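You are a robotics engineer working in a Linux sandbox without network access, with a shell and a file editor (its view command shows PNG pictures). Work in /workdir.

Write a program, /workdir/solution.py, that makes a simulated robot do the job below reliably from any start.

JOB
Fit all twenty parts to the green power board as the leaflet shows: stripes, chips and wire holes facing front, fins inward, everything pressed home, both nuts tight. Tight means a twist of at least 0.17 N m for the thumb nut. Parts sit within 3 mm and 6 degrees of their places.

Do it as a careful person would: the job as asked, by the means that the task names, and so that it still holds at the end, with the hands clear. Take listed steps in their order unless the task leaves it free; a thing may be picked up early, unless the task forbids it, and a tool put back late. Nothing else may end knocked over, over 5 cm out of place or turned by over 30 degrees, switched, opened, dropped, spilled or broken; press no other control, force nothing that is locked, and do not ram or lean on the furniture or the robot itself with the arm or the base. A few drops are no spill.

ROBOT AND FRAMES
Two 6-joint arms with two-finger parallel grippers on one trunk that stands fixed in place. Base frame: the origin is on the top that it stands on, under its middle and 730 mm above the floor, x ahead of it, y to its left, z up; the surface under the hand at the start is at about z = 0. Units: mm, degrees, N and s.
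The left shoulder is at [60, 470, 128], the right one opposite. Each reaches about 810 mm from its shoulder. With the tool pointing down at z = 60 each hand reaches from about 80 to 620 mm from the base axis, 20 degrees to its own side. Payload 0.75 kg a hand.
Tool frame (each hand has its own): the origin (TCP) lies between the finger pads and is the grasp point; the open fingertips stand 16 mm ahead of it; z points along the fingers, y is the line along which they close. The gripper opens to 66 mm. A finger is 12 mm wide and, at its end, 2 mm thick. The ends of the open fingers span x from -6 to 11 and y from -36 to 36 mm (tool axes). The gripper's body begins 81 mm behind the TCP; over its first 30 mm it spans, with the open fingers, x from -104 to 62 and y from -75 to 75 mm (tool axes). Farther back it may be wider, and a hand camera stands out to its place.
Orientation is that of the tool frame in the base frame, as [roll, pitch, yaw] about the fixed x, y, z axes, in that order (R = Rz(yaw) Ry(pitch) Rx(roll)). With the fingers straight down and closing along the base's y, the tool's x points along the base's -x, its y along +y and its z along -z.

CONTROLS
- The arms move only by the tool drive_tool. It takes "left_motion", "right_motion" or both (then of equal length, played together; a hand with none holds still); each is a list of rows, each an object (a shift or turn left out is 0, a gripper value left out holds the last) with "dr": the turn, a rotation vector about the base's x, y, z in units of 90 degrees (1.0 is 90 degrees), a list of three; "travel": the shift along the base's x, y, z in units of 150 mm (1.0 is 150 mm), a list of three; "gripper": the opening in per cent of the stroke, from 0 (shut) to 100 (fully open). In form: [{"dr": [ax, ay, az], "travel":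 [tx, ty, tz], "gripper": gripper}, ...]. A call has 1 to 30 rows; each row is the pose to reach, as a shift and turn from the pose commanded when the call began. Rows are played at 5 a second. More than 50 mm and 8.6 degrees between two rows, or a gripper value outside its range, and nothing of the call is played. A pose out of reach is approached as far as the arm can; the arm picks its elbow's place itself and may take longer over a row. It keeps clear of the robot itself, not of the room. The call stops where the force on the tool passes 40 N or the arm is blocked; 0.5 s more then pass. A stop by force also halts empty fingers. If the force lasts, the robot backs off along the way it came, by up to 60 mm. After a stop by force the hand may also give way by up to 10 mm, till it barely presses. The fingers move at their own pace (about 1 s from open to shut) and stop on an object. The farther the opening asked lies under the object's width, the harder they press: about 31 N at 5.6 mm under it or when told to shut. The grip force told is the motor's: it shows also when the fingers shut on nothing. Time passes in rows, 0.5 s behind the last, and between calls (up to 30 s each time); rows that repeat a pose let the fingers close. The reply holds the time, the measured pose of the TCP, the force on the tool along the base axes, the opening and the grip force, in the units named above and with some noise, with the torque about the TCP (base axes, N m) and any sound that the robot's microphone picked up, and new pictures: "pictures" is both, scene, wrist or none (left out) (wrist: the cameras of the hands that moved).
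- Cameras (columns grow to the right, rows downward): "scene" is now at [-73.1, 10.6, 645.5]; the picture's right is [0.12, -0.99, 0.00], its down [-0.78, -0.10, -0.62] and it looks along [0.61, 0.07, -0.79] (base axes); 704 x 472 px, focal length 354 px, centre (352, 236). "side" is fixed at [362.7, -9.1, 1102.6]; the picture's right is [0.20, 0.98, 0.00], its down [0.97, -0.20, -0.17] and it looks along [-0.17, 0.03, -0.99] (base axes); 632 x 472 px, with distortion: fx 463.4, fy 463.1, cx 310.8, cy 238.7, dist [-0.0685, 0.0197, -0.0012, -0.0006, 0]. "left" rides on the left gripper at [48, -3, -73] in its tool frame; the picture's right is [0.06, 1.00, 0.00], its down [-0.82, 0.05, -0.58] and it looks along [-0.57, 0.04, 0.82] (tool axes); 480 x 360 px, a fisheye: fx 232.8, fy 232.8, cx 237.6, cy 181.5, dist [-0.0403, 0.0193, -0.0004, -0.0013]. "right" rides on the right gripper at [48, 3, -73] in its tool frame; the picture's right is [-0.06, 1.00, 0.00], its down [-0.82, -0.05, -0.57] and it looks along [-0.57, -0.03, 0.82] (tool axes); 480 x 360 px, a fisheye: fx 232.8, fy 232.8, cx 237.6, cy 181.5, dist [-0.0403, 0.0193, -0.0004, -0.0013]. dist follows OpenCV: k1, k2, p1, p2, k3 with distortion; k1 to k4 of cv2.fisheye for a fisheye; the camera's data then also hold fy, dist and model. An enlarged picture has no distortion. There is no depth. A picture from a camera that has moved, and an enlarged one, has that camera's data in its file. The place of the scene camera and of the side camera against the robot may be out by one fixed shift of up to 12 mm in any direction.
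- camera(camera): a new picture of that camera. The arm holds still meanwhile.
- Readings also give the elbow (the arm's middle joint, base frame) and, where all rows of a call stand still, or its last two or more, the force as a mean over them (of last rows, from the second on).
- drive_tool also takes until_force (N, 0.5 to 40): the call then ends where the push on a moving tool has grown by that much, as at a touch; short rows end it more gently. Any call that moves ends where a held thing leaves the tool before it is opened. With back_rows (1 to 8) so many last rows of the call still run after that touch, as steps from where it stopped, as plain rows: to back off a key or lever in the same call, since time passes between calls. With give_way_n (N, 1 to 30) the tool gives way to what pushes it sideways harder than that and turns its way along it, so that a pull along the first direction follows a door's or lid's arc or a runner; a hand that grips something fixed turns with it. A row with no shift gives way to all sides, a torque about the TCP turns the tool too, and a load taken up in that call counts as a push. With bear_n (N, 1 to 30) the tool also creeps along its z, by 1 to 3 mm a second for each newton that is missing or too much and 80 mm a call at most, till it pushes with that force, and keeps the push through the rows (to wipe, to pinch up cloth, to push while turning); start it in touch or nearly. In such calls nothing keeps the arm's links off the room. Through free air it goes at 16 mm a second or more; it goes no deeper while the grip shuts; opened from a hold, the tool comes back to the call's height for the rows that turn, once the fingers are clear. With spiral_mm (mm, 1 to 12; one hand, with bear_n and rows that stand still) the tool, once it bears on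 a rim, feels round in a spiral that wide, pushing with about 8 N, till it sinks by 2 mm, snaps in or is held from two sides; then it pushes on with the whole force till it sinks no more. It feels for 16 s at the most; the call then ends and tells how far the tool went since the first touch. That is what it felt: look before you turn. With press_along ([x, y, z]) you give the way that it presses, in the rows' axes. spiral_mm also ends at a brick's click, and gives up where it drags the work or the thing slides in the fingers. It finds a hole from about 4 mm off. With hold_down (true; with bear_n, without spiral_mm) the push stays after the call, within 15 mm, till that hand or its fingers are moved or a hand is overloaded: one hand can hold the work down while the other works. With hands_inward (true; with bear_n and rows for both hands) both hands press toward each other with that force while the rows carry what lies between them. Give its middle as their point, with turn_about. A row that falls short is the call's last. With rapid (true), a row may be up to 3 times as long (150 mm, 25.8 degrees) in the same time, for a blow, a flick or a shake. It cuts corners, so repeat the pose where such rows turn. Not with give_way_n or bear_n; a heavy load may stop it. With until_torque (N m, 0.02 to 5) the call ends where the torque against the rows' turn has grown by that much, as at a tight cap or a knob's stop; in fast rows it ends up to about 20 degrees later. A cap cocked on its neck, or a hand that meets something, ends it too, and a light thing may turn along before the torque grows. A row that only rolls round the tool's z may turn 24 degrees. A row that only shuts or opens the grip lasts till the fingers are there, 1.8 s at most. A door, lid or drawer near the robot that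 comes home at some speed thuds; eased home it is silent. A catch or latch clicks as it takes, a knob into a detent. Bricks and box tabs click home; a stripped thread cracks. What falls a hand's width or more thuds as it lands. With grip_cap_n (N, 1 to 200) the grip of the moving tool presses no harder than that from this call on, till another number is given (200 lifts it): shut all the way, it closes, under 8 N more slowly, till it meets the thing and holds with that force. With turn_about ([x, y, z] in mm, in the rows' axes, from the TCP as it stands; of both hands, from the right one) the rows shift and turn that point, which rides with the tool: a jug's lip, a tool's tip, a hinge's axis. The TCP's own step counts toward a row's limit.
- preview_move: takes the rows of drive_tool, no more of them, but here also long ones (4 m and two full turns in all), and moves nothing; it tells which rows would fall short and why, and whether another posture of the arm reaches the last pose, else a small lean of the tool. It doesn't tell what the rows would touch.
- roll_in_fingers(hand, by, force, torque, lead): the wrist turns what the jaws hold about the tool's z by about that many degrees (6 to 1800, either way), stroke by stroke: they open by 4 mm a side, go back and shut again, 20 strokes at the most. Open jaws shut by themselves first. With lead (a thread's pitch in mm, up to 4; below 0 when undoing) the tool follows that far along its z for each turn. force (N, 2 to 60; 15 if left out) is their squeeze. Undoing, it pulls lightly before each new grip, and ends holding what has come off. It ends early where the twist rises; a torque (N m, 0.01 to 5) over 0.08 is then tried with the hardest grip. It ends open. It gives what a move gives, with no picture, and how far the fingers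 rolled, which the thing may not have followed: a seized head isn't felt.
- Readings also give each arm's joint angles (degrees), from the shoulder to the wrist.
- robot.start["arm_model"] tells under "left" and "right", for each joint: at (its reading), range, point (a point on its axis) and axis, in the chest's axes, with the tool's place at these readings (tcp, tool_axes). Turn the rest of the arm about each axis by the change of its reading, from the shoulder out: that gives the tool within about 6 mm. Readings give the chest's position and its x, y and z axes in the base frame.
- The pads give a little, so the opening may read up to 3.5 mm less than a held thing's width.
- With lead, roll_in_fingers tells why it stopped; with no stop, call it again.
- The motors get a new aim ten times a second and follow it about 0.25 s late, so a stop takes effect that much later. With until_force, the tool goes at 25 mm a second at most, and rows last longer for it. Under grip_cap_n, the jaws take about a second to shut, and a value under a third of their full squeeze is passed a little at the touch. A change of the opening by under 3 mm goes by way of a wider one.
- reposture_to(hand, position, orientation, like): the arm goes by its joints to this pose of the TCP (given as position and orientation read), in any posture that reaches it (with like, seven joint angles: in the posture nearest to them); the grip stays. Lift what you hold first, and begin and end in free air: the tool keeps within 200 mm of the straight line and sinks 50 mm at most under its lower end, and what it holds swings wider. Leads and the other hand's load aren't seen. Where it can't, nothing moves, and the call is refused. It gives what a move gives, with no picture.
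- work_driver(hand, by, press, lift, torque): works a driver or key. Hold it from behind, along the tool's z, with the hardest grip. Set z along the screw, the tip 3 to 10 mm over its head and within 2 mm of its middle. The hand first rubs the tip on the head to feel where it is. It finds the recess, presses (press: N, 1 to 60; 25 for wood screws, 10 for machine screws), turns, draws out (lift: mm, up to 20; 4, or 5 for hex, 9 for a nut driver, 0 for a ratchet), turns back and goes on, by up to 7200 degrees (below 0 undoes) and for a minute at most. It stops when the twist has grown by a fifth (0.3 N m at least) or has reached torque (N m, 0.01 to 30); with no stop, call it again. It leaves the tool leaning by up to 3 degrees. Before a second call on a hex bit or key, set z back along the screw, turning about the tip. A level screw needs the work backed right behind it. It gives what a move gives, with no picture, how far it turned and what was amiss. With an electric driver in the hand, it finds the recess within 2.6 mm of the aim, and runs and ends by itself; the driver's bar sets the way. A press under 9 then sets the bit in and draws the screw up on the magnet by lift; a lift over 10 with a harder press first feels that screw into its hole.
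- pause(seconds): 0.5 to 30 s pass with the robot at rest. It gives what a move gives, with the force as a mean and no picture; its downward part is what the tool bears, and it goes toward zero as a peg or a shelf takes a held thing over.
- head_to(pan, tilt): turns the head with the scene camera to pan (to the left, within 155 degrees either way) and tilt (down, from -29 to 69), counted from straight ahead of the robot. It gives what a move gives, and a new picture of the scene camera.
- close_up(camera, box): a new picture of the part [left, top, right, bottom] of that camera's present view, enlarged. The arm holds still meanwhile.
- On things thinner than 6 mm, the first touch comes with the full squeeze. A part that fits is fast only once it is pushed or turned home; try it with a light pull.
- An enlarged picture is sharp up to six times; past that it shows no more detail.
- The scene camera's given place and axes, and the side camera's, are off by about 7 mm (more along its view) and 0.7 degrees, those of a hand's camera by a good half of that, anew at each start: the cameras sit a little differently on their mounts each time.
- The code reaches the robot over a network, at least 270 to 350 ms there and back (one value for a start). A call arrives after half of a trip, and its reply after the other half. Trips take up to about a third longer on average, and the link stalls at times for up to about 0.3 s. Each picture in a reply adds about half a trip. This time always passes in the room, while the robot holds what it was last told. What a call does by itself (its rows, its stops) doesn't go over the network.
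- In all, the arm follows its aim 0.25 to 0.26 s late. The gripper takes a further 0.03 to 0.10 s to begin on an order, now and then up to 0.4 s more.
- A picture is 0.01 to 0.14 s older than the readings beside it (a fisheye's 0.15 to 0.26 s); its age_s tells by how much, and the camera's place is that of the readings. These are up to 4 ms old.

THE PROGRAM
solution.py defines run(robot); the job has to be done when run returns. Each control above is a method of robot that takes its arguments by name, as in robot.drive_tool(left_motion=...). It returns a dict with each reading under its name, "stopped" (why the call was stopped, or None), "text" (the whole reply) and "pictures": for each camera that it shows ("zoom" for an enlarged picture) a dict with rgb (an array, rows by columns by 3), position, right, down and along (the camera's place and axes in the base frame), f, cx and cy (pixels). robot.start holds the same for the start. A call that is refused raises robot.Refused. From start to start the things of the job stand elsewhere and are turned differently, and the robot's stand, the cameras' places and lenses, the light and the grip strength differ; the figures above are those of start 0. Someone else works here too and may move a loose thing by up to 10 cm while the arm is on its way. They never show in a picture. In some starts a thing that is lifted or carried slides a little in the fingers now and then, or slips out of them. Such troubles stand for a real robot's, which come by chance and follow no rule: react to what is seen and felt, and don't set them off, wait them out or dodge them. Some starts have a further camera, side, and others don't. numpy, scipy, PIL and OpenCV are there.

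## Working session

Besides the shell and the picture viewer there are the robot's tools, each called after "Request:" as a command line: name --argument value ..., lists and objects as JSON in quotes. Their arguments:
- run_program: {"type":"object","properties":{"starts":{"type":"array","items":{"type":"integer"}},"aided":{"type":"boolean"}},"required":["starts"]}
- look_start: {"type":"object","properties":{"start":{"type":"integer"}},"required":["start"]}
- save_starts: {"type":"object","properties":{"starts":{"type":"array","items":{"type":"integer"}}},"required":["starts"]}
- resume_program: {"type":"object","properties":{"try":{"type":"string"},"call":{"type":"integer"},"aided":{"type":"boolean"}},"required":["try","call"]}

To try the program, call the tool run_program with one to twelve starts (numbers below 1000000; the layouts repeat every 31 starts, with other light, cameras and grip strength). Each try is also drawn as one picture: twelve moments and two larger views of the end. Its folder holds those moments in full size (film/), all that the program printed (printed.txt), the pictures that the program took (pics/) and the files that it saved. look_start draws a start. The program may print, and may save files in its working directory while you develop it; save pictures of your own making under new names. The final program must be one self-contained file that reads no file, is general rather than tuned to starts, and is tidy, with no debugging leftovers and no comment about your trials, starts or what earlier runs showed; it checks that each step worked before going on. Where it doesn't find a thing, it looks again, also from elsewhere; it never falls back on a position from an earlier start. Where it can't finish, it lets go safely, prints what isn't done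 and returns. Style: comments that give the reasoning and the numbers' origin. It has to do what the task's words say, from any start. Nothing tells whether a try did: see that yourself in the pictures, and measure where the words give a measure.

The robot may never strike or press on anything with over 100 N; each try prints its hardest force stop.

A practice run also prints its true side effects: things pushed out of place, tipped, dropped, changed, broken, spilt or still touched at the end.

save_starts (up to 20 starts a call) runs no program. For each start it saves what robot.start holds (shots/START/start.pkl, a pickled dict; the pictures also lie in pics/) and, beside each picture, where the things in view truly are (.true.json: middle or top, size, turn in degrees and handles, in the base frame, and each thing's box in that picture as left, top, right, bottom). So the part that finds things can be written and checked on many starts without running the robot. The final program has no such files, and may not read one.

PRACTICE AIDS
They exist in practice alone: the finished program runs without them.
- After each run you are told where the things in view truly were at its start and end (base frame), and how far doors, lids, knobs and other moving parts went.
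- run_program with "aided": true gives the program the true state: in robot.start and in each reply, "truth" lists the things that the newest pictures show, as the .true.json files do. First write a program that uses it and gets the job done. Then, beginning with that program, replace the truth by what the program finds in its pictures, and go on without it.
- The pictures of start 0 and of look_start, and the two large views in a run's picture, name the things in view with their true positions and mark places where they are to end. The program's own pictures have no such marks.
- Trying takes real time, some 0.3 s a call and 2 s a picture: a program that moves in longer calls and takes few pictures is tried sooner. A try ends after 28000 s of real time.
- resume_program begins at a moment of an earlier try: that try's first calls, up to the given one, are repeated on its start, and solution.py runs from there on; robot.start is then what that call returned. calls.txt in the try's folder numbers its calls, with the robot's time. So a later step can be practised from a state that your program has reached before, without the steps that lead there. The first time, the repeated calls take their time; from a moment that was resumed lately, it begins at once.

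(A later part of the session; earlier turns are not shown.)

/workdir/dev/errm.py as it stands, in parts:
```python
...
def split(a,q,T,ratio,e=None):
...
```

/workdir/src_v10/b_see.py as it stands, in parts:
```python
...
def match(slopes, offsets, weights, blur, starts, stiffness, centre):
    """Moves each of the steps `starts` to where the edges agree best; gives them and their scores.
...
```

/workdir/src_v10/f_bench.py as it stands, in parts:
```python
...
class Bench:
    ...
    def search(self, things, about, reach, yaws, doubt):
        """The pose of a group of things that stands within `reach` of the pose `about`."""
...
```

View /workdir/tmp/m.png

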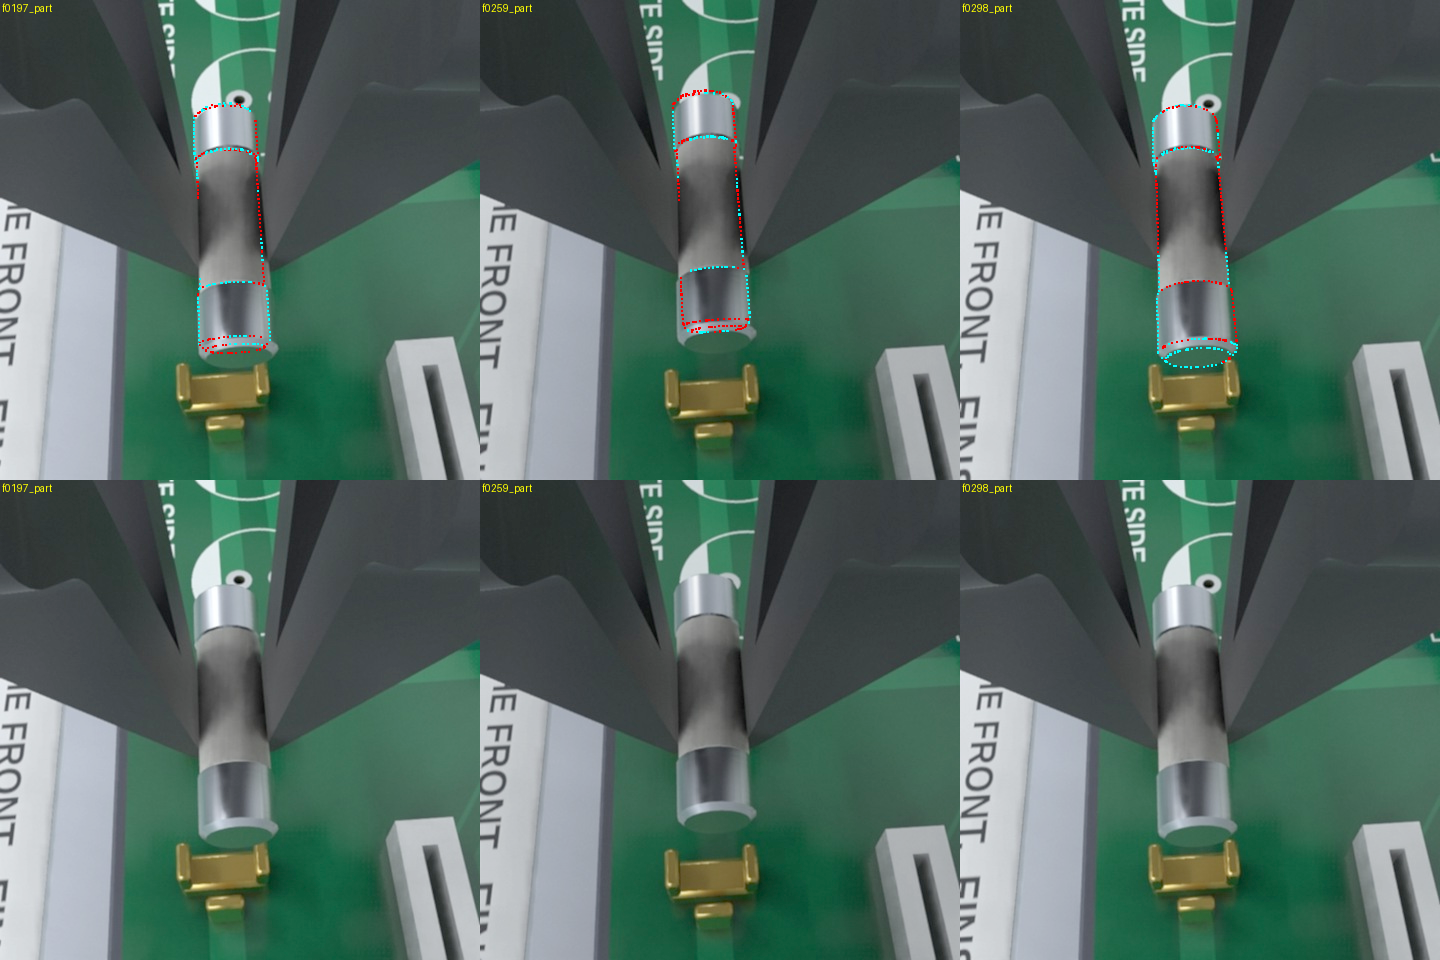

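```bash
cd /workdir; sed -n 100,112p src/c_models.py; sed -n 1,109p src/e_kit.py; cat > dev/holds.py <<'E'
import sys,re,glob,numpy as np,collections
rows=collections.defaultdict(list)
for run in sys.argv[1:]:
  for d in sorted(glob.glob(f'/workdir/runs/{run}_start*')):
    name=None; last=[]
    for l in open(d+'/log.txt'):
        m=re.search(r' GRIP (.*?) \[',l)
        if m: name=m.group(1)
        if ' fit part ' in l:
            n=int(l.split()[0]); q=float(re.search(r'q([\d.]+)',l).group(1))
            if last and last[-1][0]!=n: last=[]
            last.append((n,q))
        elif '  hold ' in l or 'not seen in the fingers' in l:
            rows[name].append((d[-11:],last[0][0] if last else 0,[q for _,q in last], '  hold ' in l)); last=[]
        elif ' fit ' in l: last=[]
for k,v in rows.items():
    q0=np.array([r[2][0] for r in v if r[2]]); 
    print('%-28s n%4d first q pct 2,10,50: %s  wider taken %d  lost %d'%(k,len(v),np.percentile(q0,[2,10,50]).round(2),sum(1 for r in v if r[2] and max(r[2])>r[2][0]+0.06 and r[3]),sum(not r[3] for r in v)))
E
python dev/holds.py 038 040 041
```

```text
            disc(0, 0, h, P('nut.hole', 3), HOLE), disc(0, 0, 0, P('nut.hole', 3), HOLE).moved(pose(roll=180))]


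def fuse():
    """Its frame lies in the middle of its axis."""
    r, end, cap = P('fuse.r', 5.1), P('fuse.l', 19), P('fuse.c', 10.5)
    caps = [turned([(r, k * cap), (r, k * (end - 0.9)), (r - 0.9, k * end)], STEEL) for k in (-1, 1)]
    tube = turned([(P('fuse.t', 4.9), -cap), (P('fuse.t', 4.9), cap)], (200, 195, 175))
    return [s.moved(pose(roll=90)) for s in (tube, *caps)]


def terminal_block():
    x, h = P('term.x', 7), P('term.h', 16)
# ------------------------------------------------------------------------------------------------
# The twenty parts, in the leaflet's order
# ------------------------------------------------------------------------------------------------

def pinch(width, turn, z, x=0.0, y=0.0):
    """A width between the fingers and where it is: the middle, with y the line along which they close."""
    return width, pose(x, y, z, turn)


def upright_pinch(width, z, y=0.0):
    """A pinch from the part's top to its bottom."""
    return width, pose(0, y, z, roll=90)


def grip_at(frame, lean):
    """The tool's pose for a pinch. Leaning towards its camera, the hand reaches farther."""
    return frame @ pose(pitch=-lean) @ DOWN @ inv(TIPS)


class Part:
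    """One part and how it is handled.

    side     the side of its mat
    rest     its pose on its mat, as the kit is packed
    place    its pose on the board
    pinches  where it is held for fitting, the best first; low, since it can pivot between the fingers
    holds    where else it can be held, to pick it up as it lies or to hand it over
    twins    turns that leave it the same thing
    doubles  turns after which it only looks much the same
    travel   how far it goes down from the first touch to its place
    snaps    whether it is heard to snap in
    keyed    whether it only goes home the right way round
    binds    whether it tends to bind in its mat
    stop     how far over its place it comes to rest when pressed: a nut is screwed down the rest
    """

    def __init__(self, name, solids, side, rest, place, pinches, holds, twins=(), doubles=(),
                 travel=6.0, snaps=False, keyed=False, binds=False, stop=0.0):
        self.name, self.shape, self.side, self.rest, self.place = name, Shape(solids), side, rest, place
        self.pinches, self.holds, self.twins, self.doubles = pinches, holds, [np.eye(4), *twins], doubles
        self.travel, self.snaps, self.keyed, self.binds, self.stop = travel, snaps, keyed, binds, stop
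        self.top = self.shape.points[:, 2].max()
        # It is 'packed' in its mat, 'stray' elsewhere, 'lost', 'held', 'set' at its place or 'fitted'.
        self.state, self.T = 'packed', None
        self.tried = []           # the hand's poses at earlier picks
        self.strayed = False      # once it has, it may be taken for one of its doubles


def kit():
    half = [pose(yaw=180)]
    turns = [pose(yaw=a) for a in range(30, 360, 30)]

    def around(middle, **turn):
        return pose(z=middle) @ pose(**turn) @ pose(z=-middle)

    film = dict(pinches=[pinch(32, 0, 9), pinch(15, 90, 9), pinch(32, 0, 18), pinch(15, 90, 18)], twins=half,
                doubles=[around(12.5, roll=180)],
                holds=[pinch(32, 0, z) for z in (8, 13, 18)] + [pinch(15, 90, 13, y=y) for y in (-9, 0, 9)])
    sink = dict(pinches=[pinch(24, 90, 24)], doubles=[around(21, **{turn: 180}) for turn in ('roll', 'pitch', 'yaw')],
                holds=[pinch(24, 90, 21, y=y) for y in (-40, 0, 40)] + [upright_pinch(41.6, 21, y) for y in (-36, -22, 0, 22, 36)])
    nut = dict(pinches=[pinch(23, turn, 6) for turn in (135, 90, 0, 45)], twins=turns, doubles=[around(10.6, roll=180)],
               holds=[pinch(23, turn, 11) for turn in range(0, 180, 15)] + [upright_pinch(16, 8)], travel=11.5, stop=4.5)
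    cap = dict(pinches=[pinch(30, turn, z) for z in (12, 30) for turn in (90, 60, 120, 30, 150, 0)],
               doubles=turns + [around(22.5, pitch=180) @ pose(yaw=a) for a in range(0, 360, 60)],
               holds=[pinch(30, turn, z) for z in (10, 22, 34) for turn in range(0, 180, 15)], travel=6.5, snaps=True)

    def card(length):
        # It is pinched on its chip; lying flat, it can only be taken by its edges.
        return dict(pinches=[pinch(5, 90, 20, x=-1.6)], doubles=half, travel=8, snaps=True, keyed=True, binds=True,
                    holds=[pinch(5, 90, 21, x=-1.6), upright_pinch(44, 14)] + [pinch(length, 0, z) for z in (9, 18, 27)])

    caps = [(-95.3, 0, -11), (-31.4, 180, 31), (32.3, 90, 73), (96.1, 0, 115)]
    return [
        Part('relay', relay(), 'right', pose(-78, -81), pose(28, -109),
             [pinch(30, 0, 8), pinch(20, 90, 8), pinch(30, 0, 15), pinch(20, 90, 15)],
             [pinch(30, 0, z) for z in (7, 11, 15)] + [pinch(20, 90, 11, y=y) for y in (-8, 0, 8)],
             doubles=[around(11, pitch=a) @ pose(yaw=b) for a in (0, 90, 180, 270) for b in (0, 180)][1:], keyed=True),
        Part('small transformer', small_transformer(), 'right', pose(-12, -84.5), pose(-12, -16),
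             [pinch(27, 0, 11), pinch(24, 90, 11), pinch(27, 0, 18)],
             [pinch(27, 0, 12), pinch(27, 0, 19), pinch(24, 90, 14)], half),
        Part('right film capacitor', film_capacitor(), 'left', pose(-37, 25.5), pose(-22, 42), **film),
        Part('left film capacitor', film_capacitor(), 'left', pose(-37, 94.6), pose(-22, 100), **film),
        Part('terminal block', terminal_block(), 'right', pose(-78, -4), pose(-80, -118, 10),
             [pinch(24, 0, 5), pinch(14, 90, 5), pinch(24, 0, 11)],
             [pinch(24, 0, z) for z in (5, 10)] + [pinch(14, 90, 8, y=y) for y in (-6, 0, 6)],
             doubles=half, travel=8, snaps=True, keyed=True),
        Part('fuse', fuse(), 'right', pose(-78, 77, 12), pose(-82, -64, 9.2), [pinch(9.6, 90, -4)],
             [(10, pose(y=y, pitch=a) @ pose(yaw=90)) for y in (-13, 0, 13) for a in range(0, 180, 30)],
             [pose(pitch=a) @ pose(yaw=b) for a in range(0, 360, 10) for b in (0, 180)][1:], travel=7, snaps=True),
        Part('ring choke', choke(), 'right', pose(66, -52, yaw=-90), pose(74, -109), [pinch(18, 90, 10), pinch(36, 0, 20)],
             [(36, pose(z=22, roll=a)) for a in (-20, 0, 20)] + [upright_pinch(40, 20)]
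             + [pinch(18, 90, z, y=y) for y, z in ((0, 10), (0, 34), (-12, 22), (12, 22))], half),
        Part('large transformer', large_transformer(), 'right', pose(66, 36), pose(62, -36), [pinch(41.5, 90, 21), pinch(54, 0, 24)],
             [pinch(41.5, 90, 24, y=y) for y in (-7, 0, 7)] + [pinch(54, 0, z) for z in (16, 24, 32)], half),
        Part('fan', fan(), 'left', pose(93, -71, yaw=-90), pose(50, 125), [pinch(50, 90, 24), pinch(15, 0, 28)],
             [pinch(50, 90, z) for z in (13, 25, 37)] + [pinch(15, 0, 25)] + [upright_pinch(50, 25)],
             [around(25, pitch=a) @ pose(yaw=b) for a in (0, 90, 180, 270) for b in (0, 180)][1:], travel=17.5),
        Part('rear heat sink', heat_sink(), 'left', pose(21.2, 65.5), pose(74, 60), **sink),
        Part('front heat sink', heat_sink(), 'left', pose(21.2, -65.5), pose(26, 60, yaw=180), **sink),
        Part('clamp bar', clamp_bar(), 'left', pose(93, 50), pose(50, 60, 42), [pinch(40, 90, 2.5)],
             [pinch(40, 90, 4.5, y=y) for y in (-25, 0, 25)] + [upright_pinch(9, 4.5, y) for y in (-18, 0, 18)],
             [around(4.5, roll=a) @ pose(yaw=b) for a in (0, 180) for b in (0, 180)][1:], travel=20.5),
        Part('right thumb nut', thumb_nut(), 'left', pose(-37, -99), pose(50, 30, 51), **nut),
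        Part('left thumb nut', thumb_nut(), 'left', pose(-37, -39), pose(50, 90, 51), **nut),
        *[Part(f'striped capacitor {k + 1}', striped_capacitor(), 'left', pose(-98, y, yaw=yaw), pose(-70, to), **cap)
          for k, (y, yaw, to) in enumerate(caps)],
        Part('red card', red_card(), 'right', pose(-14, -12.2, yaw=180), pose(-47, -94, 10), **card(39.6)),
        Part('blue card', blue_card(), 'right', pose(-10.4, 72.2), pose(-14, -100, 10), **card(51.6)),
    ]
relay                        n  50 first q pct 2,10,50: [0.85 0.88 0.94]  wider taken 0  lost 0
large transformer            n  60 first q pct 2,10,50: [0.78 0.81 0.86]  wider taken 0  lost 0
ring choke                   n  60 first q pct 2,10,50: [0.66 0.7  0.8 ]  wider taken 0  lost 0
front heat sink              n  58 first q pct 2,10,50: [0.8  0.83 0.88]  wider taken 0  lost 0
red card                     n  64 first q pct 2,10,50: [0.69 0.74 0.82]  wider taken 3  lost 0
small transformer            n  52 first q pct 2,10,50: [0.78 0.81 0.88]  wider taken 0  lost 0
fan                          n  50 first q pct 2,10,50: [0.88 0.91 0.95]  wider taken 0  lost 0
clamp bar                    n  49 first q pct 2,10,50: [0.93 0.96 0.98]  wider taken 0  lost 0
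terminal block               n  53 first q pct 2,10,50: [0.71 0.79 0.83]  wider taken 1  lost 0
right film capacitor         n  48 first q pct 2,10,50: [0.86 0.88 0.92]  wider taken 0  lost 0
left film capacitor          n  48 first q pct 2,10,50: [0.86 0.89 0.92]  wider taken 0  lost 0
fuse                         n  56 first q pct 2,10,50: [0.51 0.55 0.62]  wider taken 2  lost 2
rear heat sink               n  60 first q pct 2,10,50: [0.72 0.78 0.84]  wider taken 1  lost 0
right thumb nut              n  62 first q pct 2,10,50: [0.67 0.73 0.8 ]  wider taken 4  lost 0
left thumb nut               n  54 first q pct 2,10,50: [0.65 0.74 0.83]  wider taken 2  lost 0
striped capacitor 1          n  46 first q pct 2,10,50: [0.71 0.79 0.84]  wider taken 1  lost 0
striped capacitor 2          n  46 first q pct 2,10,50: [0.72 0.73 0.78]  wider taken 1  lost 0
striped capacitor 3          n  46 first q pct 2,10,50: [0.75 0.78 0.81]  wider taken 0  lost 0
striped capacitor 4          n  54 first q pct 2,10,50: [0.72 0.78 0.83]  wider taken 0  lost 1
blue card                    n  48 first q pct 2,10,50: [0.64 0.68 0.77]  wider taken 3  lost 0
```

```bash
cd /workdir; cat > dev/holds2.py <<'E'
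import sys,re,glob,numpy as np,collections
want=sys.argv[1]
for run in sys.argv[2:]:
  for d in sorted(glob.glob(f'/workdir/runs/{run}_start*')):
    name=''; last=[]; out=[]
    for l in open(d+'/log.txt'):
        m=re.search(r' GRIP (.*?) \[',l)
        if m: name=m.group(1)
        if not re.search(want,name): continue
        if ' fit part ' in l:
            n=int(l.split()[0]); q=float(re.search(r'q([\d.]+)',l).group(1))
            if last and last[-1][0]!=n: last=[]
            last.append((n,q))
        elif '  hold ' in l or 'not seen in the fingers' in l:
            v=np.array(re.search(r'\[([^\]]*)\]',l).group(1).split(),float) if '  hold ' in l else None
            out.append('%d %s %s'%(last[0][0],'/'.join('%d'%round(100*q) for _,q in last),'LOST' if v is None else '(%.1f %.1f %.0f)'%(v[0],v[2],v[4]))); last=[]
        elif ' fit ' in l: last=[]
        elif 'RETRY' in l: out.append('RETRY')
    print(d[-11:],' | '.join(out))
E
python dev/holds2.py fuse 036 038 040 041
```

```text
036_start31 195 59 (0.4 -0.1 -0) | 198 61 (0.3 0.0 -0)
036_start32 188 60 (-0.6 -1.7 -0) | 191 65 (-0.6 -1.7 -0)
036_start33 209 61 (-0.7 0.2 -1) | 212 62 (-0.6 -0.0 -0)
036_start34 192 59 (-0.4 -1.0 -0) | 195 61 (-0.4 -1.0 -0)
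036_start35 194 64 (1.1 -1.2 -0) | 197 66 (1.1 -1.2 0)
036_start36 187 58 (0.1 -1.7 -0) | 190 64 (0.0 -1.6 -0)
036_start37 199 55/59 (-2.9 1.9 -6) | 202 58 (-3.1 2.2 -7) | RETRY | 211 62 (0.2 -8.3 2) | 214 63 (0.1 -8.2 2) | RETRY | 226 70 (0.2 -9.3 4) | 230 76 (0.2 -9.3 4) | RETRY | 239 72 (0.2 -9.4 4) | 242 63 (0.1 -9.3 4) | RETRY | 315 64 (0.7 -0.5 1) | 319 64 (0.5 -0.4 1)
036_start38 194 60 (-0.9 -0.5 -0) | 197 65 (-0.9 -0.5 -0)
036_start39 194 54/61 (-3.4 2.2 -6) | 197 62 (-3.4 2.4 -6)
036_start40 189 63 (0.6 -0.8 -0) | 192 66 (0.6 -0.7 -0)
036_start41 192 66 (-0.1 -0.1 0) | 195 66 (-0.1 -0.2 0)
036_start42 215 56 (-0.6 -0.6 -0) | 218 63 (-0.6 -0.5 -0)
038_start31 
038_start32 
038_start33 
038_start34 
038_start35 
038_start36 
038_start37 
038_start38 
038_start39 
038_start40 
038_start41 
038_start42 
040_start62 195 65/64/56/48 (-1.3 -1.2 -1) | 198 69/64/64/60 (-1.4 -1.1 -1)
040_start63 190 61/61/60/61 (-0.8 -0.8 -0) | 193 59/61/60/60 (-0.9 -0.8 -0)
040_start64 286 57/57/57/58 (-0.3 -0.8 0) | 289 61/61/61/58 (-0.3 -0.8 0) | RETRY | 299 54/57/56/55 (-1.0 -3.1 -7) | 302 65/67/67/64 (-1.0 -3.0 -8)
040_start65 189 63/63/63/64 (-0.6 -1.8 0) | 192 65/65/65/60 (-0.6 -1.8 0)
040_start66 191 57/56/55/57 (0.9 -0.4 0) | 194 62/63/63/63 (0.9 -0.3 0)
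040_start67 197 55/54/52/54 (-0.1 -0.3 0) | 200 64/64/64/66 (-0.1 -0.3 0)
040_start68 192 70/60/61/60 (0.3 -0.8 -0) | 195 64/64/65/64 (0.3 -0.8 -0)
040_start69 190 55/56/57/57 (-0.6 -0.3 -0) | 193 67/69/67/69 (-0.7 -0.1 -0)
040_start70 190 62/62/61/62 (0.2 -0.7 0) | 193 65/66/66/71 (0.1 -0.6 -0)
040_start71 205 58/54/55/57 (-0.6 -1.6 -0) | 208 63/64/64/63 (-0.6 -1.6 -0)
040_start72 196 55/56/57/55 (-0.0 -1.8 -0) | 200 62/61/60/62 (-0.1 -1.9 -0)
040_start73 208 59/58/59/62 (-2.2 -1.2 -0) | 211 66/65/65/64 (-2.1 -1.4 -0)
041_start12 194 61/61/61/64 (0.1 -1.0 0) | 197 66/67/66/65 (0.0 -0.9 0)
041_start13 193 61/60/56/55 (-0.1 0.4 -0) | 196 64/65/65/64 (-0.1 0.5 -0)
041_start14 203 55/55/55/56 (0.1 0.1 0) | 206 61/62/62/61 (0.0 0.2 0)
041_start15 198 55/55/60/62 (-3.2 1.4 -5) | 201 66/70/70/67 (-3.5 1.9 -6) | RETRY | 212 68/68/70/68 (-0.7 -4.4 1) | 215 66/67/68/66 (-0.7 -4.5 1) | RETRY | 224 49/54/57/50 (-1.6 -7.0 -4) | 227 68/68/68/69 (-1.6 -7.0 -4)
041_start16 202 65/65/66/64 (-0.1 -0.2 -0) | 205 64/64/65/63 (-0.2 -0.3 -0)
041_start17 198 58/57/57/57 (-0.2 -0.4 -0) | 201 58/57/57/59 (-0.2 -0.3 -0)
041_start18 193 58/60/59/60 (0.6 -0.7 0) | 196 70/71/70/69 (0.5 -0.7 -0)
041_start19 197 51/51/51/53 LOST | 259 52/52/53/49 LOST | 298 53/52/52/50 (0.8 -1.1 0) | 301 62/60/60/63 (0.8 -1.1 0)
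041_start20 193 64/62/62/67 (-0.6 -0.3 -0) | 196 63/64/64/68 (-0.6 -0.3 -0)
041_start21 199 60/64/53/60 (0.7 -0.7 -0) | 202 64/66/65/62 (0.7 -0.7 -0)
041_start22 196 56/57/53/52 (-0.5 -0.7 -0) | 199 64/63/63/62 (-0.5 -0.8 -0)
041_start23 196 54/52/52/56 (0.7 -0.3 -0) | 199 65/63/63/63 (0.7 -0.3 -0)
```

```bash
cd /workdir; python dev/holds2.py '.' 038 039 040 041 | python -c "
import sys,re
for l in sys.stdin:
    run=l[:11]; items=l[12:].split(' | ')
    for k,it in enumerate(items):
        m=re.match(r'(\d+) ([\d/]+) (.*)',it.strip())
        if not m: continue
        q=[int(x) for x in m.group(2).split('/')]
        if max(q)>q[0]+5 or 'LOST' in it: print(run,items[k-1].strip() if k else '','-->',it.strip(),'-->',items[k+1].strip() if k+1<len(items) else '')
"
```

```text
038_start42  --> 194 67/76 (0.5 0.0 1) --> 208 71 (0.1 0.2 0)
039_start37 RETRY --> 83 44/41/40/44 LOST --> 120 61/62/63/57 (-1.8 -1.6 0)
040_start63 768 82 (0.5 1.1 -1) --> 771 52/72 (-1.5 3.9 -8) --> RETRY
040_start64 829 75 (-0.5 0.1 -0) --> 832 66/65/66/73 (-0.7 0.7 -1) --> 
040_start65 423 82 (0.4 -0.3 -1) --> 438 42/57/81 (-1.9 3.5 9) --> 441 86 (-0.4 -0.8 9)
040_start69 RETRY --> 678 15/39/37/41 LOST --> 721 82 (0.2 -6.5 0)
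040_start70 190 62/62/61/62 (0.2 -0.7 0) --> 193 65/66/66/71 (0.1 -0.6 -0) --> 218 84 (-0.1 -1.7 0)
040_start71 559 91 (1.7 -2.3 1) --> 573 38/40/73 (-4.2 0.7 -3) --> 576 87 (-4.9 0.8 -5)
040_start71 596 71 (0.8 -5.0 -2) --> 600 65/73 (0.7 -5.3 -6) --> 693 90 (1.4 -2.8 0)
040_start71 1079 71 (-1.1 -0.6 -0) --> 1083 67/75 (-0.8 -1.0 -5) --> RETRY
040_start71 1253 75 (-1.2 1.4 -3) --> 1255 70/71/75/77 (-2.1 2.9 -4) --> 1258 76 (-2.2 3.0 -5)
040_start73 331 87 (-0.4 -0.3 0) --> 335 69/80 (-0.5 -0.4 0) --> 366 88 (0.9 -0.3 0)
040_start73 422 80 (0.0 0.9 1) --> 425 68/71/71/89 (-0.1 1.0 -1) --> 512 94 (-0.4 -0.7 -2)
041_start12 554 80 (0.7 0.6 1) --> 637 31/88 (-0.2 12.3 -0) --> 640 86 (-0.2 12.3 -0)
041_start14 692 72 (0.1 1.0 -0) --> 726 69/76 (0.2 6.1 -1) --> 731 71 (0.2 6.1 -1)
041_start15 173 83 (-0.3 -0.6 -1) --> 198 55/55/60/62 (-3.2 1.4 -5) --> 201 66/70/70/67 (-3.5 1.9 -6)
041_start15 RETRY --> 224 49/54/57/50 (-1.6 -7.0 -4) --> 227 68/68/68/69 (-1.6 -7.0 -4)
041_start18 398 76 (-0.8 0.6 1) --> 401 67/86 (-0.8 0.7 -1) --> 485 83 (0.5 -0.3 0)
041_start19 170 82 (0.4 -0.5 -0) --> 197 51/51/51/53 LOST --> 259 52/52/53/49 LOST
041_start19 197 51/51/51/53 LOST --> 259 52/52/53/49 LOST --> 298 53/52/52/50 (0.8 -1.1 0)
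041_start22 496 79 (-0.1 -0.8 2) --> 499 69/83 (-0.2 -0.7 0) --> 587 79 (0.1 -0.1 0)
041_start22 708 72 (-0.1 1.2 -0) --> 711 69/76 (-0.1 0.9 -0) --> 736 82 (0.5 -0.6 -0)
041_start23 734 87 (0.3 -0.3 -1) --> 759 65/72 (-0.5 0.5 -0) --> 762 81 (-0.2 0.1 0)
```

```bash
cd /workdir; cat src/a_geo.py src/c_models.py
```

```text
import collections
import contextlib
import functools
import itertools

import cv2
import numpy as np
from scipy.spatial import ConvexHull
from scipy.spatial.distance import cdist
from scipy.spatial.transform import Rotation


# ------------------------------------------------------------------------------------------------
# Poses are 4 x 4 matrices, in millimetres. Angles are in degrees unless a name says otherwise.
# ------------------------------------------------------------------------------------------------

def pose(x=0.0, y=0.0, z=0.0, yaw=0.0, pitch=0.0, roll=0.0):
    T = np.eye(4)
    T[:3, :3] = Rotation.from_euler('xyz', [roll, pitch, yaw], degrees=True).as_matrix()
    T[:3, 3] = x, y, z
    return T


def step(d):
    """The pose of a shift d[:3] and a rotation vector d[3:]."""
    T = np.eye(4)
    T[:3, :3] = Rotation.from_rotvec(d[3:], degrees=True).as_matrix()
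    T[:3, 3] = d[:3]
    return T


def unstep(T):
    return np.r_[T[:3, 3], Rotation.from_matrix(T[:3, :3]).as_rotvec(degrees=True)]


def apply(T, points):
    return np.asarray(points) @ T[:3, :3].T + T[:3, 3]


def raised(T, by):
    return pose(z=by) @ T


def yaw_of(T):
    return np.degrees(np.arctan2(T[1, 0], T[0, 0]))


def angle_between(A, B):
    return norm(unstep(inv(A) @ B)[3:])


def slant(a, b):
    """The angle between two unit vectors."""
    return np.degrees(np.arccos(np.clip(np.dot(a, b), -1, 1)))


def wrap(angle, period=360.0):
    return (angle + period / 2) % period - period / 2


inv = np.linalg.inv
norm = np.linalg.norm


# ------------------------------------------------------------------------------------------------
# Things are modelled as coloured convex solids; prints and holes are very flat solids on top.
# ------------------------------------------------------------------------------------------------

class Solid:
    """The convex hull of some points. One that isn't `traced` only hides what lies behind it."""

    def __init__(self, points, colour, traced=True):
        self.points, self.colour, self.traced = np.asarray(points, float), colour, traced

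    def moved(self, T):
        return Solid(apply(T, self.points), self.colour, self.traced)


def box(x, y, z, colour, bevel=0.0, traced=True):
    """A box over three ranges (a number r stands for -r to r), its edges cut off by `bevel`."""
    spans = np.array([(-s, s) if np.isscalar(s) else s for s in (x, y, z)], float)
    middle, half = spans.mean(1), np.abs(spans[:, 1] - spans[:, 0]) / 2
    corners = np.array(list(itertools.product((-1, 1), repeat=3)))
    cuts = 1 - np.eye(3) if bevel else np.zeros((1, 3))
    return Solid(np.vstack([middle + corners * (half - bevel * c) for c in cuts]), colour, traced)


def arc(radius, z, start=0.0, end=360.0, sides=48):
    a = np.radians(np.linspace(start, end, sides, endpoint=end - start < 360))
    return np.c_[radius * np.cos(a), radius * np.sin(a), np.full(sides, z)]


def turned(profile, colour, traced=True, **kw):
    """A body of revolution about z, from (radius, z) pairs."""
    return Solid(np.vstack([arc(r, z, **kw) for r, z in profile]), colour, traced)


def flat(outline, colour, layer=1):
    """A print on a level face: a pyramid so low that only its rim shows as an edge."""
    rim = np.asarray(outline, float) + (0, 0, 0.004 * layer)
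    return Solid(np.vstack([rim, rim.mean(0) + (0, 0, 0.003)]), colour)


def disc(x, y, z, radius, colour, layer=1):
    return flat(arc(radius, z, sides=32) + (x, y, 0), colour, layer)


def patch(x, y, z, half_x, half_y, colour, layer=1):
    return flat([(x + i * half_x, y + j * half_y, z) for i in (-1, 1) for j in (-1, 1)], colour, layer)


class Shape:
    """Solids joined to one rigid thing, with the tables that rays and edge tracing need."""

    def __init__(self, solids):
        self.solids = solids
        self.points = np.vstack([s.points for s in solids])
        self.middle = (self.points.min(0) + self.points.max(0)) / 2
        self.radius = norm(self.points - self.middle, axis=1).max()
        self.colours = np.array([s.colour for s in solids], float)
        self.centres = np.array([(s.points.min(0) + s.points.max(0)) / 2 for s in solids])
        self.radii = np.array([norm(s.points - c, axis=1).max() for s, c in zip(solids, self.centres)])
        self.planes, ends, faces, first = [], [np.zeros((0, 2), int)], [np.zeros((0, 2, 3))], 0
        for solid in solids:
            hull = ConvexHull(solid.points)
            self.planes.append(hull.equations[np.unique(hull.equations.round(6), axis=0, return_index=True)[1]])
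            i, k = np.nonzero(hull.neighbors > np.arange(len(hull.neighbors))[:, None])
            normals = np.stack([hull.equations[i, :3], hull.equations[hull.neighbors[i, k], :3]], 1)
            real = solid.traced & ((normals[:, 0] * normals[:, 1]).sum(1) < 0.9999)
            ends.append(first + np.c_[hull.simplices[i, (k + 1) % 3], hull.simplices[i, (k + 2) % 3]][real])
            faces.append(normals[real])
            first += len(solid.points)
        self.ends, self.faces = np.vstack(ends), np.vstack(faces)
        self.sharp = (self.faces[:, 0] * self.faces[:, 1]).sum(1) < np.cos(np.radians(25))

    @functools.lru_cache(maxsize=None)
    def without(self, indices):
        return Shape([s for k, s in enumerate(self.solids) if k not in indices])

    def blank(self):
        """The same thing without edges to trace."""
        return Shape([Solid(s.points, s.colour, False) for s in self.solids])


def cast(things, origin, rays):
    """Distance, colour and index of the first of `things`, (shape, pose) pairs, on each unit ray."""
    distance = np.full(len(rays), np.inf)
    colour, which = np.full((len(rays), 3), np.nan), np.full(len(rays), -1)
    for index, (shape, T) in enumerate(things):
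        o, d = apply(inv(T), origin), rays @ T[:3, :3]
        centres = shape.centres - o
        passes = (centres ** 2).sum(1)[:, None] - (centres @ d.T) ** 2 < shape.radii[:, None] ** 2
        for k in np.nonzero(passes.any(1))[0]:
            near, planes = np.nonzero(passes[k])[0], shape.planes[k]
            slope = d[near] @ planes[:, :3].T
            t = -(planes[:, :3] @ o + planes[:, 3]) / np.where(slope == 0, 1e-12, slope)
            enter, leave = np.where(slope < 0, t, 0).max(1), np.where(slope >= 0, t, np.inf).min(1)
            hit = (enter < leave) & (enter < distance[near])
            distance[near[hit]], colour[near[hit]], which[near[hit]] = enter[hit], shape.colours[k], index
    return distance, colour, which


def gap(points, things):
    """The least distance of the points from `things`, rather too small than too large."""
    least = 30.0
    for shape, T in things:
        local = apply(inv(T), points)
        for k in np.nonzero(cdist(shape.centres, local).min(1) < shape.radii + least)[0]:
            planes, own = shape.planes[k], shape.solids[k].points
            from_box = norm(local - np.clip(local, own.min(0), own.max(0)), axis=1)
            from_faces = (local @ planes[:, :3].T + planes[:, 3]).max(1)
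            least = min(least, np.where(from_box > 0, np.maximum(from_box, from_faces), from_faces).min())
    return least


def corners(shape, T, margin=0.0):
    low, high = shape.points.min(0) - margin, shape.points.max(0) + margin
    return apply(T, list(itertools.product(*zip(low, high))))


def ways_to_lie(shape):
    """Poses with the thing's middle over the origin and its lowest point at z = 0, and whether it
    would rest so by itself. They lie about 25 degrees apart, since it may also lean on something."""
    faces = ConvexHull(shape.points - shape.middle).equations
    feet = -faces[:, 3:] * faces[:, :3]
    rests = faces[(feet @ faces[:, :3].T + faces[:, 3]).max(1) < 0.3]
    others = np.random.default_rng(0).normal(size=(600, 3))
    kept, ways = np.zeros((0, 3)), []
    for k, down in enumerate([*rests[np.argsort(-rests[:, 3]), :3], *others / norm(others, axis=1)[:, None]]):
        if (kept @ down < np.cos(np.radians(22))).all():
            kept = np.vstack([kept, down])
            across = np.cross(down, np.eye(3)[np.argmin(np.abs(down))])
            T = np.eye(4)
            T[:3, :3] = across / norm(across), np.cross(across, down) / norm(across), -down
            T = T @ pose(*-shape.middle)
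            ways.append((raised(T, -apply(T, shape.points)[:, 2].min()), k < len(rests)))
    return ways


def skin(solids, parts=7):
    """Points spread over the faces of the solids."""
    shares = np.array([(i, j, parts - i - j) for i in range(parts + 1) for j in range(parts + 1 - i)]) / parts
    points = [(shares @ s.points[ConvexHull(s.points).simplices]).reshape(-1, 3) for s in solids]
    return np.unique(np.vstack(points).round(1), axis=0)
# ------------------------------------------------------------------------------------------------
# The kit. Sizes were measured from enlarged pictures taken from several sides. The board's frame
# lies in the middle of its top face, x to the back and y to the left. A part's frame lies in the
# middle of the face that it stands on, and is parallel to the board's once the part is fitted.
# ------------------------------------------------------------------------------------------------

GREEN, FOAM, TABLE, SHADE = (43, 96, 66), (105, 140, 168), (76, 120, 109), (62, 75, 82)
WHITE, BLACK, HOLE, STEEL = (195, 208, 207), (33, 38, 43), (12, 12, 14), (138, 155, 164)
YELLOW, BLUE, NAVY, RED = (175, 163, 58), (33, 77, 147), (38, 54, 78), (150, 42, 48)
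LIME, BROWN, BRASS, COPPER = (54, 142, 80), (118, 73, 52), (120, 100, 25), (125, 80, 48)


# Where the pins of each kind of part stand, and so its holes in the board.
PINS = {'relay': [(6, 11), (-6, 11), (0, -11)], 'film': [(0, -13.5), (0, 13.5)], 'striped': [(-5, 0), (5, 0)],
        'small': list(itertools.product((-10, 10), (-8, 8))), 'large': list(itertools.product((-17, 17), (-15, 15))),
        'choke': [(0, -12), (0, 12)], 'sink': [(0, -36), (0, 36)]}


def pins(kind):
    return [turned([(1, 0), (1, -5), (0.4, -6)], STEEL, traced=False, sides=12).moved(pose(x, y)) for x, y in PINS[kind]]


def relay():
    """The strokes of the word RELAY on its top tell which way up and round it is."""
    height = P('relay.h', 22)
    word = [[(-2.2, 10.1), (2.1, 10.1), (2, 7.4), (0, 7.4), (-0.2, 10.1)], [(-0.2, 8.4), (-2.2, 7.1)],
            [(2.1, 2.4), (2.1, 5.2), (-2.1, 5.2), (-2.1, 2.3)], [(0, 5.2), (0, 2.6)], [(2.2, 0.7), (-2.1, 0.7), (-2.1, -1.8)],
            [(-2.2, -2.8), (2.2, -4.6), (-2.2, -6.4)], [(-1, -3.4), (-1, -5.8)],
            [(2.2, -7), (-0.3, -8.7), (2.2, -10.3)], [(-0.3, -8.7), (-2.2, -8.7)]]
    strokes = [Solid(np.vstack([arc(0.6, height + z, sides=8) + (*end, 0) for end in ends for z in (0, 0.01)]), WHITE, False)
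               for line in word for ends in zip(line, line[1:])]
    return [box(P('relay.x', 10), P('relay.y', 15), (0, height), BLACK, P('relay.b', 1)), *pins('relay'), *strokes]


def film_capacitor():
    return [box(P('film.x', 7.5), P('film.y', 16), (0, P('film.h', 25)), YELLOW, P('film.b', 1)), *pins('film')]


def large_transformer():
    top = P('lT.h', 44)
    return [box(P('lT.bx', 20), P('lT.by', 20), (0, P('lT.bh', 4)), BLACK, P('lT.bb', 0.6)),
            box(P('lT.x', 9), P('lT.y', 26.7), (P('lT.z', 4), top - 0.2), BLACK, P('lT.b', 1)),
            box(P('lT.tx', 6), P('lT.ty', 27), (4, top), YELLOW, 0.2),
            box(P('lT.cx', 22), P('lT.cy', 18), (P('lT.c0', 11), P('lT.c1', 36)), YELLOW, P('lT.cb', 4)), *pins('large')]


def small_transformer():
    top = P('sT.h', 25)
    return [box(P('sT.bx', 12.5), P('sT.by', 11), (0, P('sT.bh', 3)), BLACK, P('sT.bb', 0.6)),
            box(P('sT.x', 5.5), P('sT.y', 13.2), (P('sT.z', 3), top - 0.2), BLACK, P('sT.b', 1)),
            box(P('sT.tx', 3.5), P('sT.ty', 13.5), (3, top), BLUE, 0.2),
            box(P('sT.cx', 12), P('sT.cy', 9), (P('sT.c0', 7), P('sT.c1', 20)), BLUE, P('sT.cb', 2.5)), *pins('small')]


def choke():
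    r, w, b, inner = P('chk.r', 17.8), P('chk.w', 9), P('chk.b', 1.5), P('chk.i', 7)
    loop = [(r, w - b), (r - b, w), (inner + b, w), (inner, w - b)]
    wire = Solid([(x, j * P('chk.t', 0.7), k * z) for x, z in loop for j in (-1, 1) for k in (-1, 1)], COPPER)
    ring = [wire.moved(pose(yaw=P('chk.a', 0) * 3 + k * 360 / 22)) for k in range(22)]
    ring.append(turned([(P('chk.cr', 16.3), k * P('chk.cw', 7.5)) for k in (-1, 1)], (60, 115, 75), traced=False))
    return [box(P('chk.bx', 10), P('chk.by', 16), (0, P('chk.bh', 3)), WHITE, P('chk.bb', 0.6)),
            *[s.moved(pose(0, 0, P('chk.z', 21), pitch=90)) for s in ring], *pins('choke')]


def striped_capacitor():
    r, h, b, s = P('cap.r', 15), P('cap.h', 45), P('cap.b', 1.2), P('cap.s', 26)
    stripe = [(r + 0.1, P('cap.s0', 3)), (r + 0.1, h - b), (r - b + 0.1, h + 0.05)]
    return [turned([(r, 0), (r, h - b), (r - b, h)], NAVY),
            turned(stripe, WHITE, start=180 - s, end=180 + s, sides=8),
            flat(np.vstack([arc(r - b + 0.1, h + 0.05, 180 - s, 180 + s, 8), [(-1, 0, h + 0.05)]]), WHITE),
            disc(0, 0, h + 0.06, P('cap.d', 11.5), (170, 174, 184), 2), *pins('striped')]


def heat_sink():
    """Nine fins towards -x, with shade between their tips; the two transistors sit on the back."""
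    y, h, back, thick = P('hs.y', 45), P('hs.h', 42), P('hs.back', 12), P('hs.fin', 1.6)
    lows = np.linspace(P('hs.low', 0.3), h - thick, 9)
    return [box((6, back), y, (lows[0], h), STEEL, 0.3), box((-11, 6), y - 0.3, (1, 41), SHADE, traced=False),
            *[box((P('hs.front', -12), 6 if k in (0, 8) else -11), y, (z, z + thick), STEEL) for k, z in enumerate(lows)],
            *[box((back, P('hs.tx', 16.5)), (k * P('hs.t0', 14), k * P('hs.t1', 30)), (P('hs.tz0', 10), P('hs.tz1', 31)),
                  BLACK, 0.6) for k in (-1, 1)], *pins('sink')]


def fan():
    side = P('fan.w', 7.5)
    hubs = [disc(0, 0, side, P('fan.hub', 8), WHITE).moved(pose(0, 0, 25, roll=r)) for r in (-90, 90)]
    return [box(P('fan.x', 25), side, (0, P('fan.h', 50)), BLACK), *hubs]


def clamp_bar():
    h = P('bar.h', 9)
    return [box(P('bar.x', 20), P('bar.y', 46), (0, h), BROWN),
            *[disc(0, k * P('bar.hy', 30), h, P('bar.hr', 3), HOLE) for k in (-1, 1)]]


def thumb_nut():
    r, h, b = P('nut.r', 11.2), P('nut.h', 16), P('nut.b', 0.6)
    return [turned([(r, P('nut.z', 6)), (r, h - b), (r - b, h)], BLACK),
            turned([(7, 0), (7, P('nut.z', 6))], BLACK),
            disc(0, 0, h, P('nut.hole', 3), HOLE), disc(0, 0, 0, P('nut.hole', 3), HOLE).moved(pose(roll=180))]


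def fuse():
    """Its frame lies in the middle of its axis."""
    r, end, cap = P('fuse.r', 5.1), P('fuse.l', 19), P('fuse.c', 10.5)
    caps = [turned([(r, k * cap), (r, k * (end - 0.9)), (r - 0.9, k * end)], STEEL) for k in (-1, 1)]
    tube = turned([(P('fuse.t', 4.9), -cap), (P('fuse.t', 4.9), cap)], (200, 195, 175))
    return [s.moved(pose(roll=90)) for s in (tube, *caps)]


def terminal_block():
    x, h = P('term.x', 7), P('term.h', 16)
    wires = [patch(0, k * P('term.p', 7.6), x, P('term.wh', 3), P('term.ww', 2.5), HOLE).moved(pose(0, 0, P('term.wz', 6), pitch=-90))
             for k in (-1, 0, 1)]
    screws = [disc(P('term.sx', 0), k * P('term.p', 7.6), h + P('term.sz', 0.3), P('term.sr', 2.3), STEEL) for k in (-1, 0, 1)]
    return [box(x, P('term.y', 12.5), (0, h), LIME, P('term.b', 0.8)), box(P('term.tx', 4), P('term.ty', 9.5), (P('term.tz', -8), 0), LIME), *wires, *screws]


def blue_card():
    t = P('card.t', 0.8)
    return [box(t, P('blue.y', 25), (0, P('blue.h', 30)), BLUE, 0.2), box(t, P('blue.ty', 21), (-8, 0), BLUE),
            box((P('card.cx', -3.3), -t), (P('blue.c0', -6), P('blue.c1', 14)), (P('blue.cz0', 12), P('blue.cz1', 20)), BLACK, 0.5)]


def red_card():
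    t = P('card.t', 0.8)
    return [box(t, P('red.y', 19), (0, P('red.h', 30)), RED, 0.2), box(t, P('red.ty', 15), (-8, 0), RED),
            box((P('card.cx', -3.3), -t), (P('red.c0', -5), P('red.c1', 11)), (P('red.cz0', 12), P('red.cz1', 20)), BLACK, 0.5)]


def board():
    solids = [box(P('pcb.x', 100), P('pcb.y', 140), (-1.6, 0), GREEN),
              box(106, 146, (-10, -2), (60, 62, 68), traced=False),
              box(117, 159, (-22, -11), (105, 112, 125), traced=False),
              box((-139, -117), 150, (-22, -21.5), WHITE, traced=False)]
    line = P('pcb.line', 0.3)

    def pads(x, y, places):
        for dx, dy in places:
            solids.extend([disc(x + dx, y + dy, 0, P('pcb.ring', 3), (165, 170, 170), 3), disc(x + dx, y + dy, 0, P('pcb.hole', 1.55), HOLE, 4)])

    def printed(x, y, half_x, half_y, places):
        solids.extend([patch(x, y, 0, half_x + line, half_y + line, WHITE), patch(x, y, 0, half_x - line, half_y - line, GREEN, 2)])
        pads(x, y, places)

    for y in (115, 73, 31, -11):
        r = P('pcb.capr', 16)
        solids += [disc(-70, y, 0, r + line, WHITE),
                   flat(arc(r - line, 0, -P('pcb.capa', 125), P('pcb.capa', 125), 32) + (-70, y, 0), GREEN, 2)]
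        pads(-70, y, PINS['striped'])
    for y in (100, 42):
        printed(-22, y, P('pcb.fx', 8.5), P('pcb.fy', 17), PINS['film'])
    for x in (26, 74):
        printed(x, 60, P('pcb.hx', 13), P('pcb.hy', 46), PINS['sink'])
    printed(-12, -16, P('pcb.sx', 13.5), P('pcb.sy', 14.5), PINS['small'])
    printed(62, -36, P('pcb.lx', 23), P('pcb.ly', 28), PINS['large'])
    printed(74, -109, P('pcb.cx', 12), P('pcb.cy', 19), PINS['choke'])
    printed(28, -109, P('pcb.rx', 11), P('pcb.ry', 16), PINS['relay'])
    for y in (P('post.y0', 30), P('post.y1', 90)):
        r, h, s, top = P('post.r', 4), P('post.h', 40), P('post.s', 2.5), P('post.top', 62)
        solids += [s.moved(pose(P('post.x', 50), y)) for s in (
            turned([(r, 0), (r, h)], BRASS, sides=6), turned([(s, h), (s, top - s), (0.7 * s, top - 0.3 * s), (0.1, top)], WHITE, sides=16))]
    for k in (-1, 1):
        x0, x1, x2, y0, y1, h = P('g.x0', 18), P('g.x1', 25.5), P('g.x2', 28.5), P('g.y0', 8), P('g.y1', 11), P('g.h', 14)
        walls = [box((k * x1, k * x2), y1, (0, h), WHITE, P('g.b', 0.7))]
        walls += [box((k * x0, k * x1), (j * y0, j * y1), (0, h), WHITE, P('g.b', 0.7)) for j in (-1, 1)]
        solids += [s.moved(pose(P('g.x', 50), P('g.y', 124))) for s in walls]

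    def socket(x, y, half_x, half_y, height, wall_x, wall_y, colour):
        solids.extend([box((x - half_x, x + half_x), (y - half_y, y + half_y), (0, height), colour),
                       patch(x, y, height, half_x - wall_x, half_y - wall_y, np.array(colour) * 0.4)])

    socket(P('sb.x', -14), P('sb.y', -100), P('s.hx', 5), P('sb.hy', 26), P('s.h', 8), P('s.wx', 3.5), P('s.wy', 4), WHITE)
    socket(P('sr.x', -47), P('sr.y', -94), P('s.hx', 5), P('sr.hy', 20), P('s.h', 8), P('s.wx', 3.5), P('s.wy', 4), WHITE)
    socket(P('st.x', -79), P('st.y', -118), P('st.hx', 8), P('st.hy', 13), P('st.h', 9), P('st.wx', 3), P('st.wy', 3), LIME)
    for k in (-1, 1):
        y0, y1, h = P('cl.y0', 11.5), P('cl.y1', 17.5), P('cl.h', 13)
        clip = [box((j * P('cl.x0', 5.3), j * P('cl.x1', 7.3)), (k * y0, k * y1), (0, h), BRASS, 0.4) for j in (-1, 1)]
        clip += [box(6, (k * y0, k * y1), (0, P('cl.z', 3)), BRASS),
                 box(P('cl.sx', 3), (k * P('cl.s0', 19.6), k * P('cl.s1', 21.6)), (0, P('cl.sh', 10)), BRASS, 0.4)]
        solids += [s.moved(pose(P('cl.x', -79), P('cl.y', -65))) for s in clip]
    for k in (-1, 1):
        solids += [box(11, (k * 136, k * 158), (-10, 8), (105, 112, 125), traced=False),          # the jig's clamps
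                   turned([(8, 8), (8, 12)], RED, traced=False, sides=12).moved(pose(0, k * 147))]
    return solids


def finger():
    """The finger on the tool's +y side with the grip shut: a wedge that meets the other at its tip."""
    tip = [(P('f.near', 7.3), 0, 16), (P('f.far', -2.4), 0, 16)]
    root = [(x, y, -25) for x in (P('f.nx', 16), P('f.fx', -16.5)) for y in (P('f.ny', 4), P('f.oy', 18))]
    knuckle = turned([(12, 6.5), (12, 28)], BLACK, traced=False, sides=16).moved(pose(13.5, 0, -49, roll=-90))
    shank = Solid([(x, y, z) for x, y0, z in ((16.5, 3.3, -24), (-17, 3.3, -24), (21, 6, -60), (-30, 6, -55), (21, 6, -80), (-21, 6, -80))
                   for y in (y0, 20 if z > -30 else 36)], BLACK, traced=False)
    return [Solid(tip + root, BLACK), knuckle, shank]


def finger_pair(opening):
    right = finger()
    left = [s.moved(np.diag([1, -1, 1, 1.0])) for s in right]
    return [s.moved(pose(y=opening / 2)) for s in right] + [s.moved(pose(y=-opening / 2)) for s in left]


def gripper_body():
    """What stands behind the fingers: the body as the robot's data give it, and the camera."""
    return [box((-104, 62), 75, (-111, -81), BLACK), box((32, 76), 23, (-105, -62), BLACK)]


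def mat(half_x, half_y):
    """Its frame lies in the middle of the foam's top face."""
    return [box(half_x, half_y, (P('mat.z', -10), 0), FOAM), box(half_x, half_y, (-14, P('mat.z', -10)), BLACK, traced=False)]


def table():
    """As much of its top as the hands reach, and the foot of the robot's mast, in the base frame."""
    return [box((-110, 640), 600, (-20, 0), TABLE, traced=False),
            turned([(56, 0), (56, 20), (35, 150)], SHADE, traced=False, sides=16)]
```

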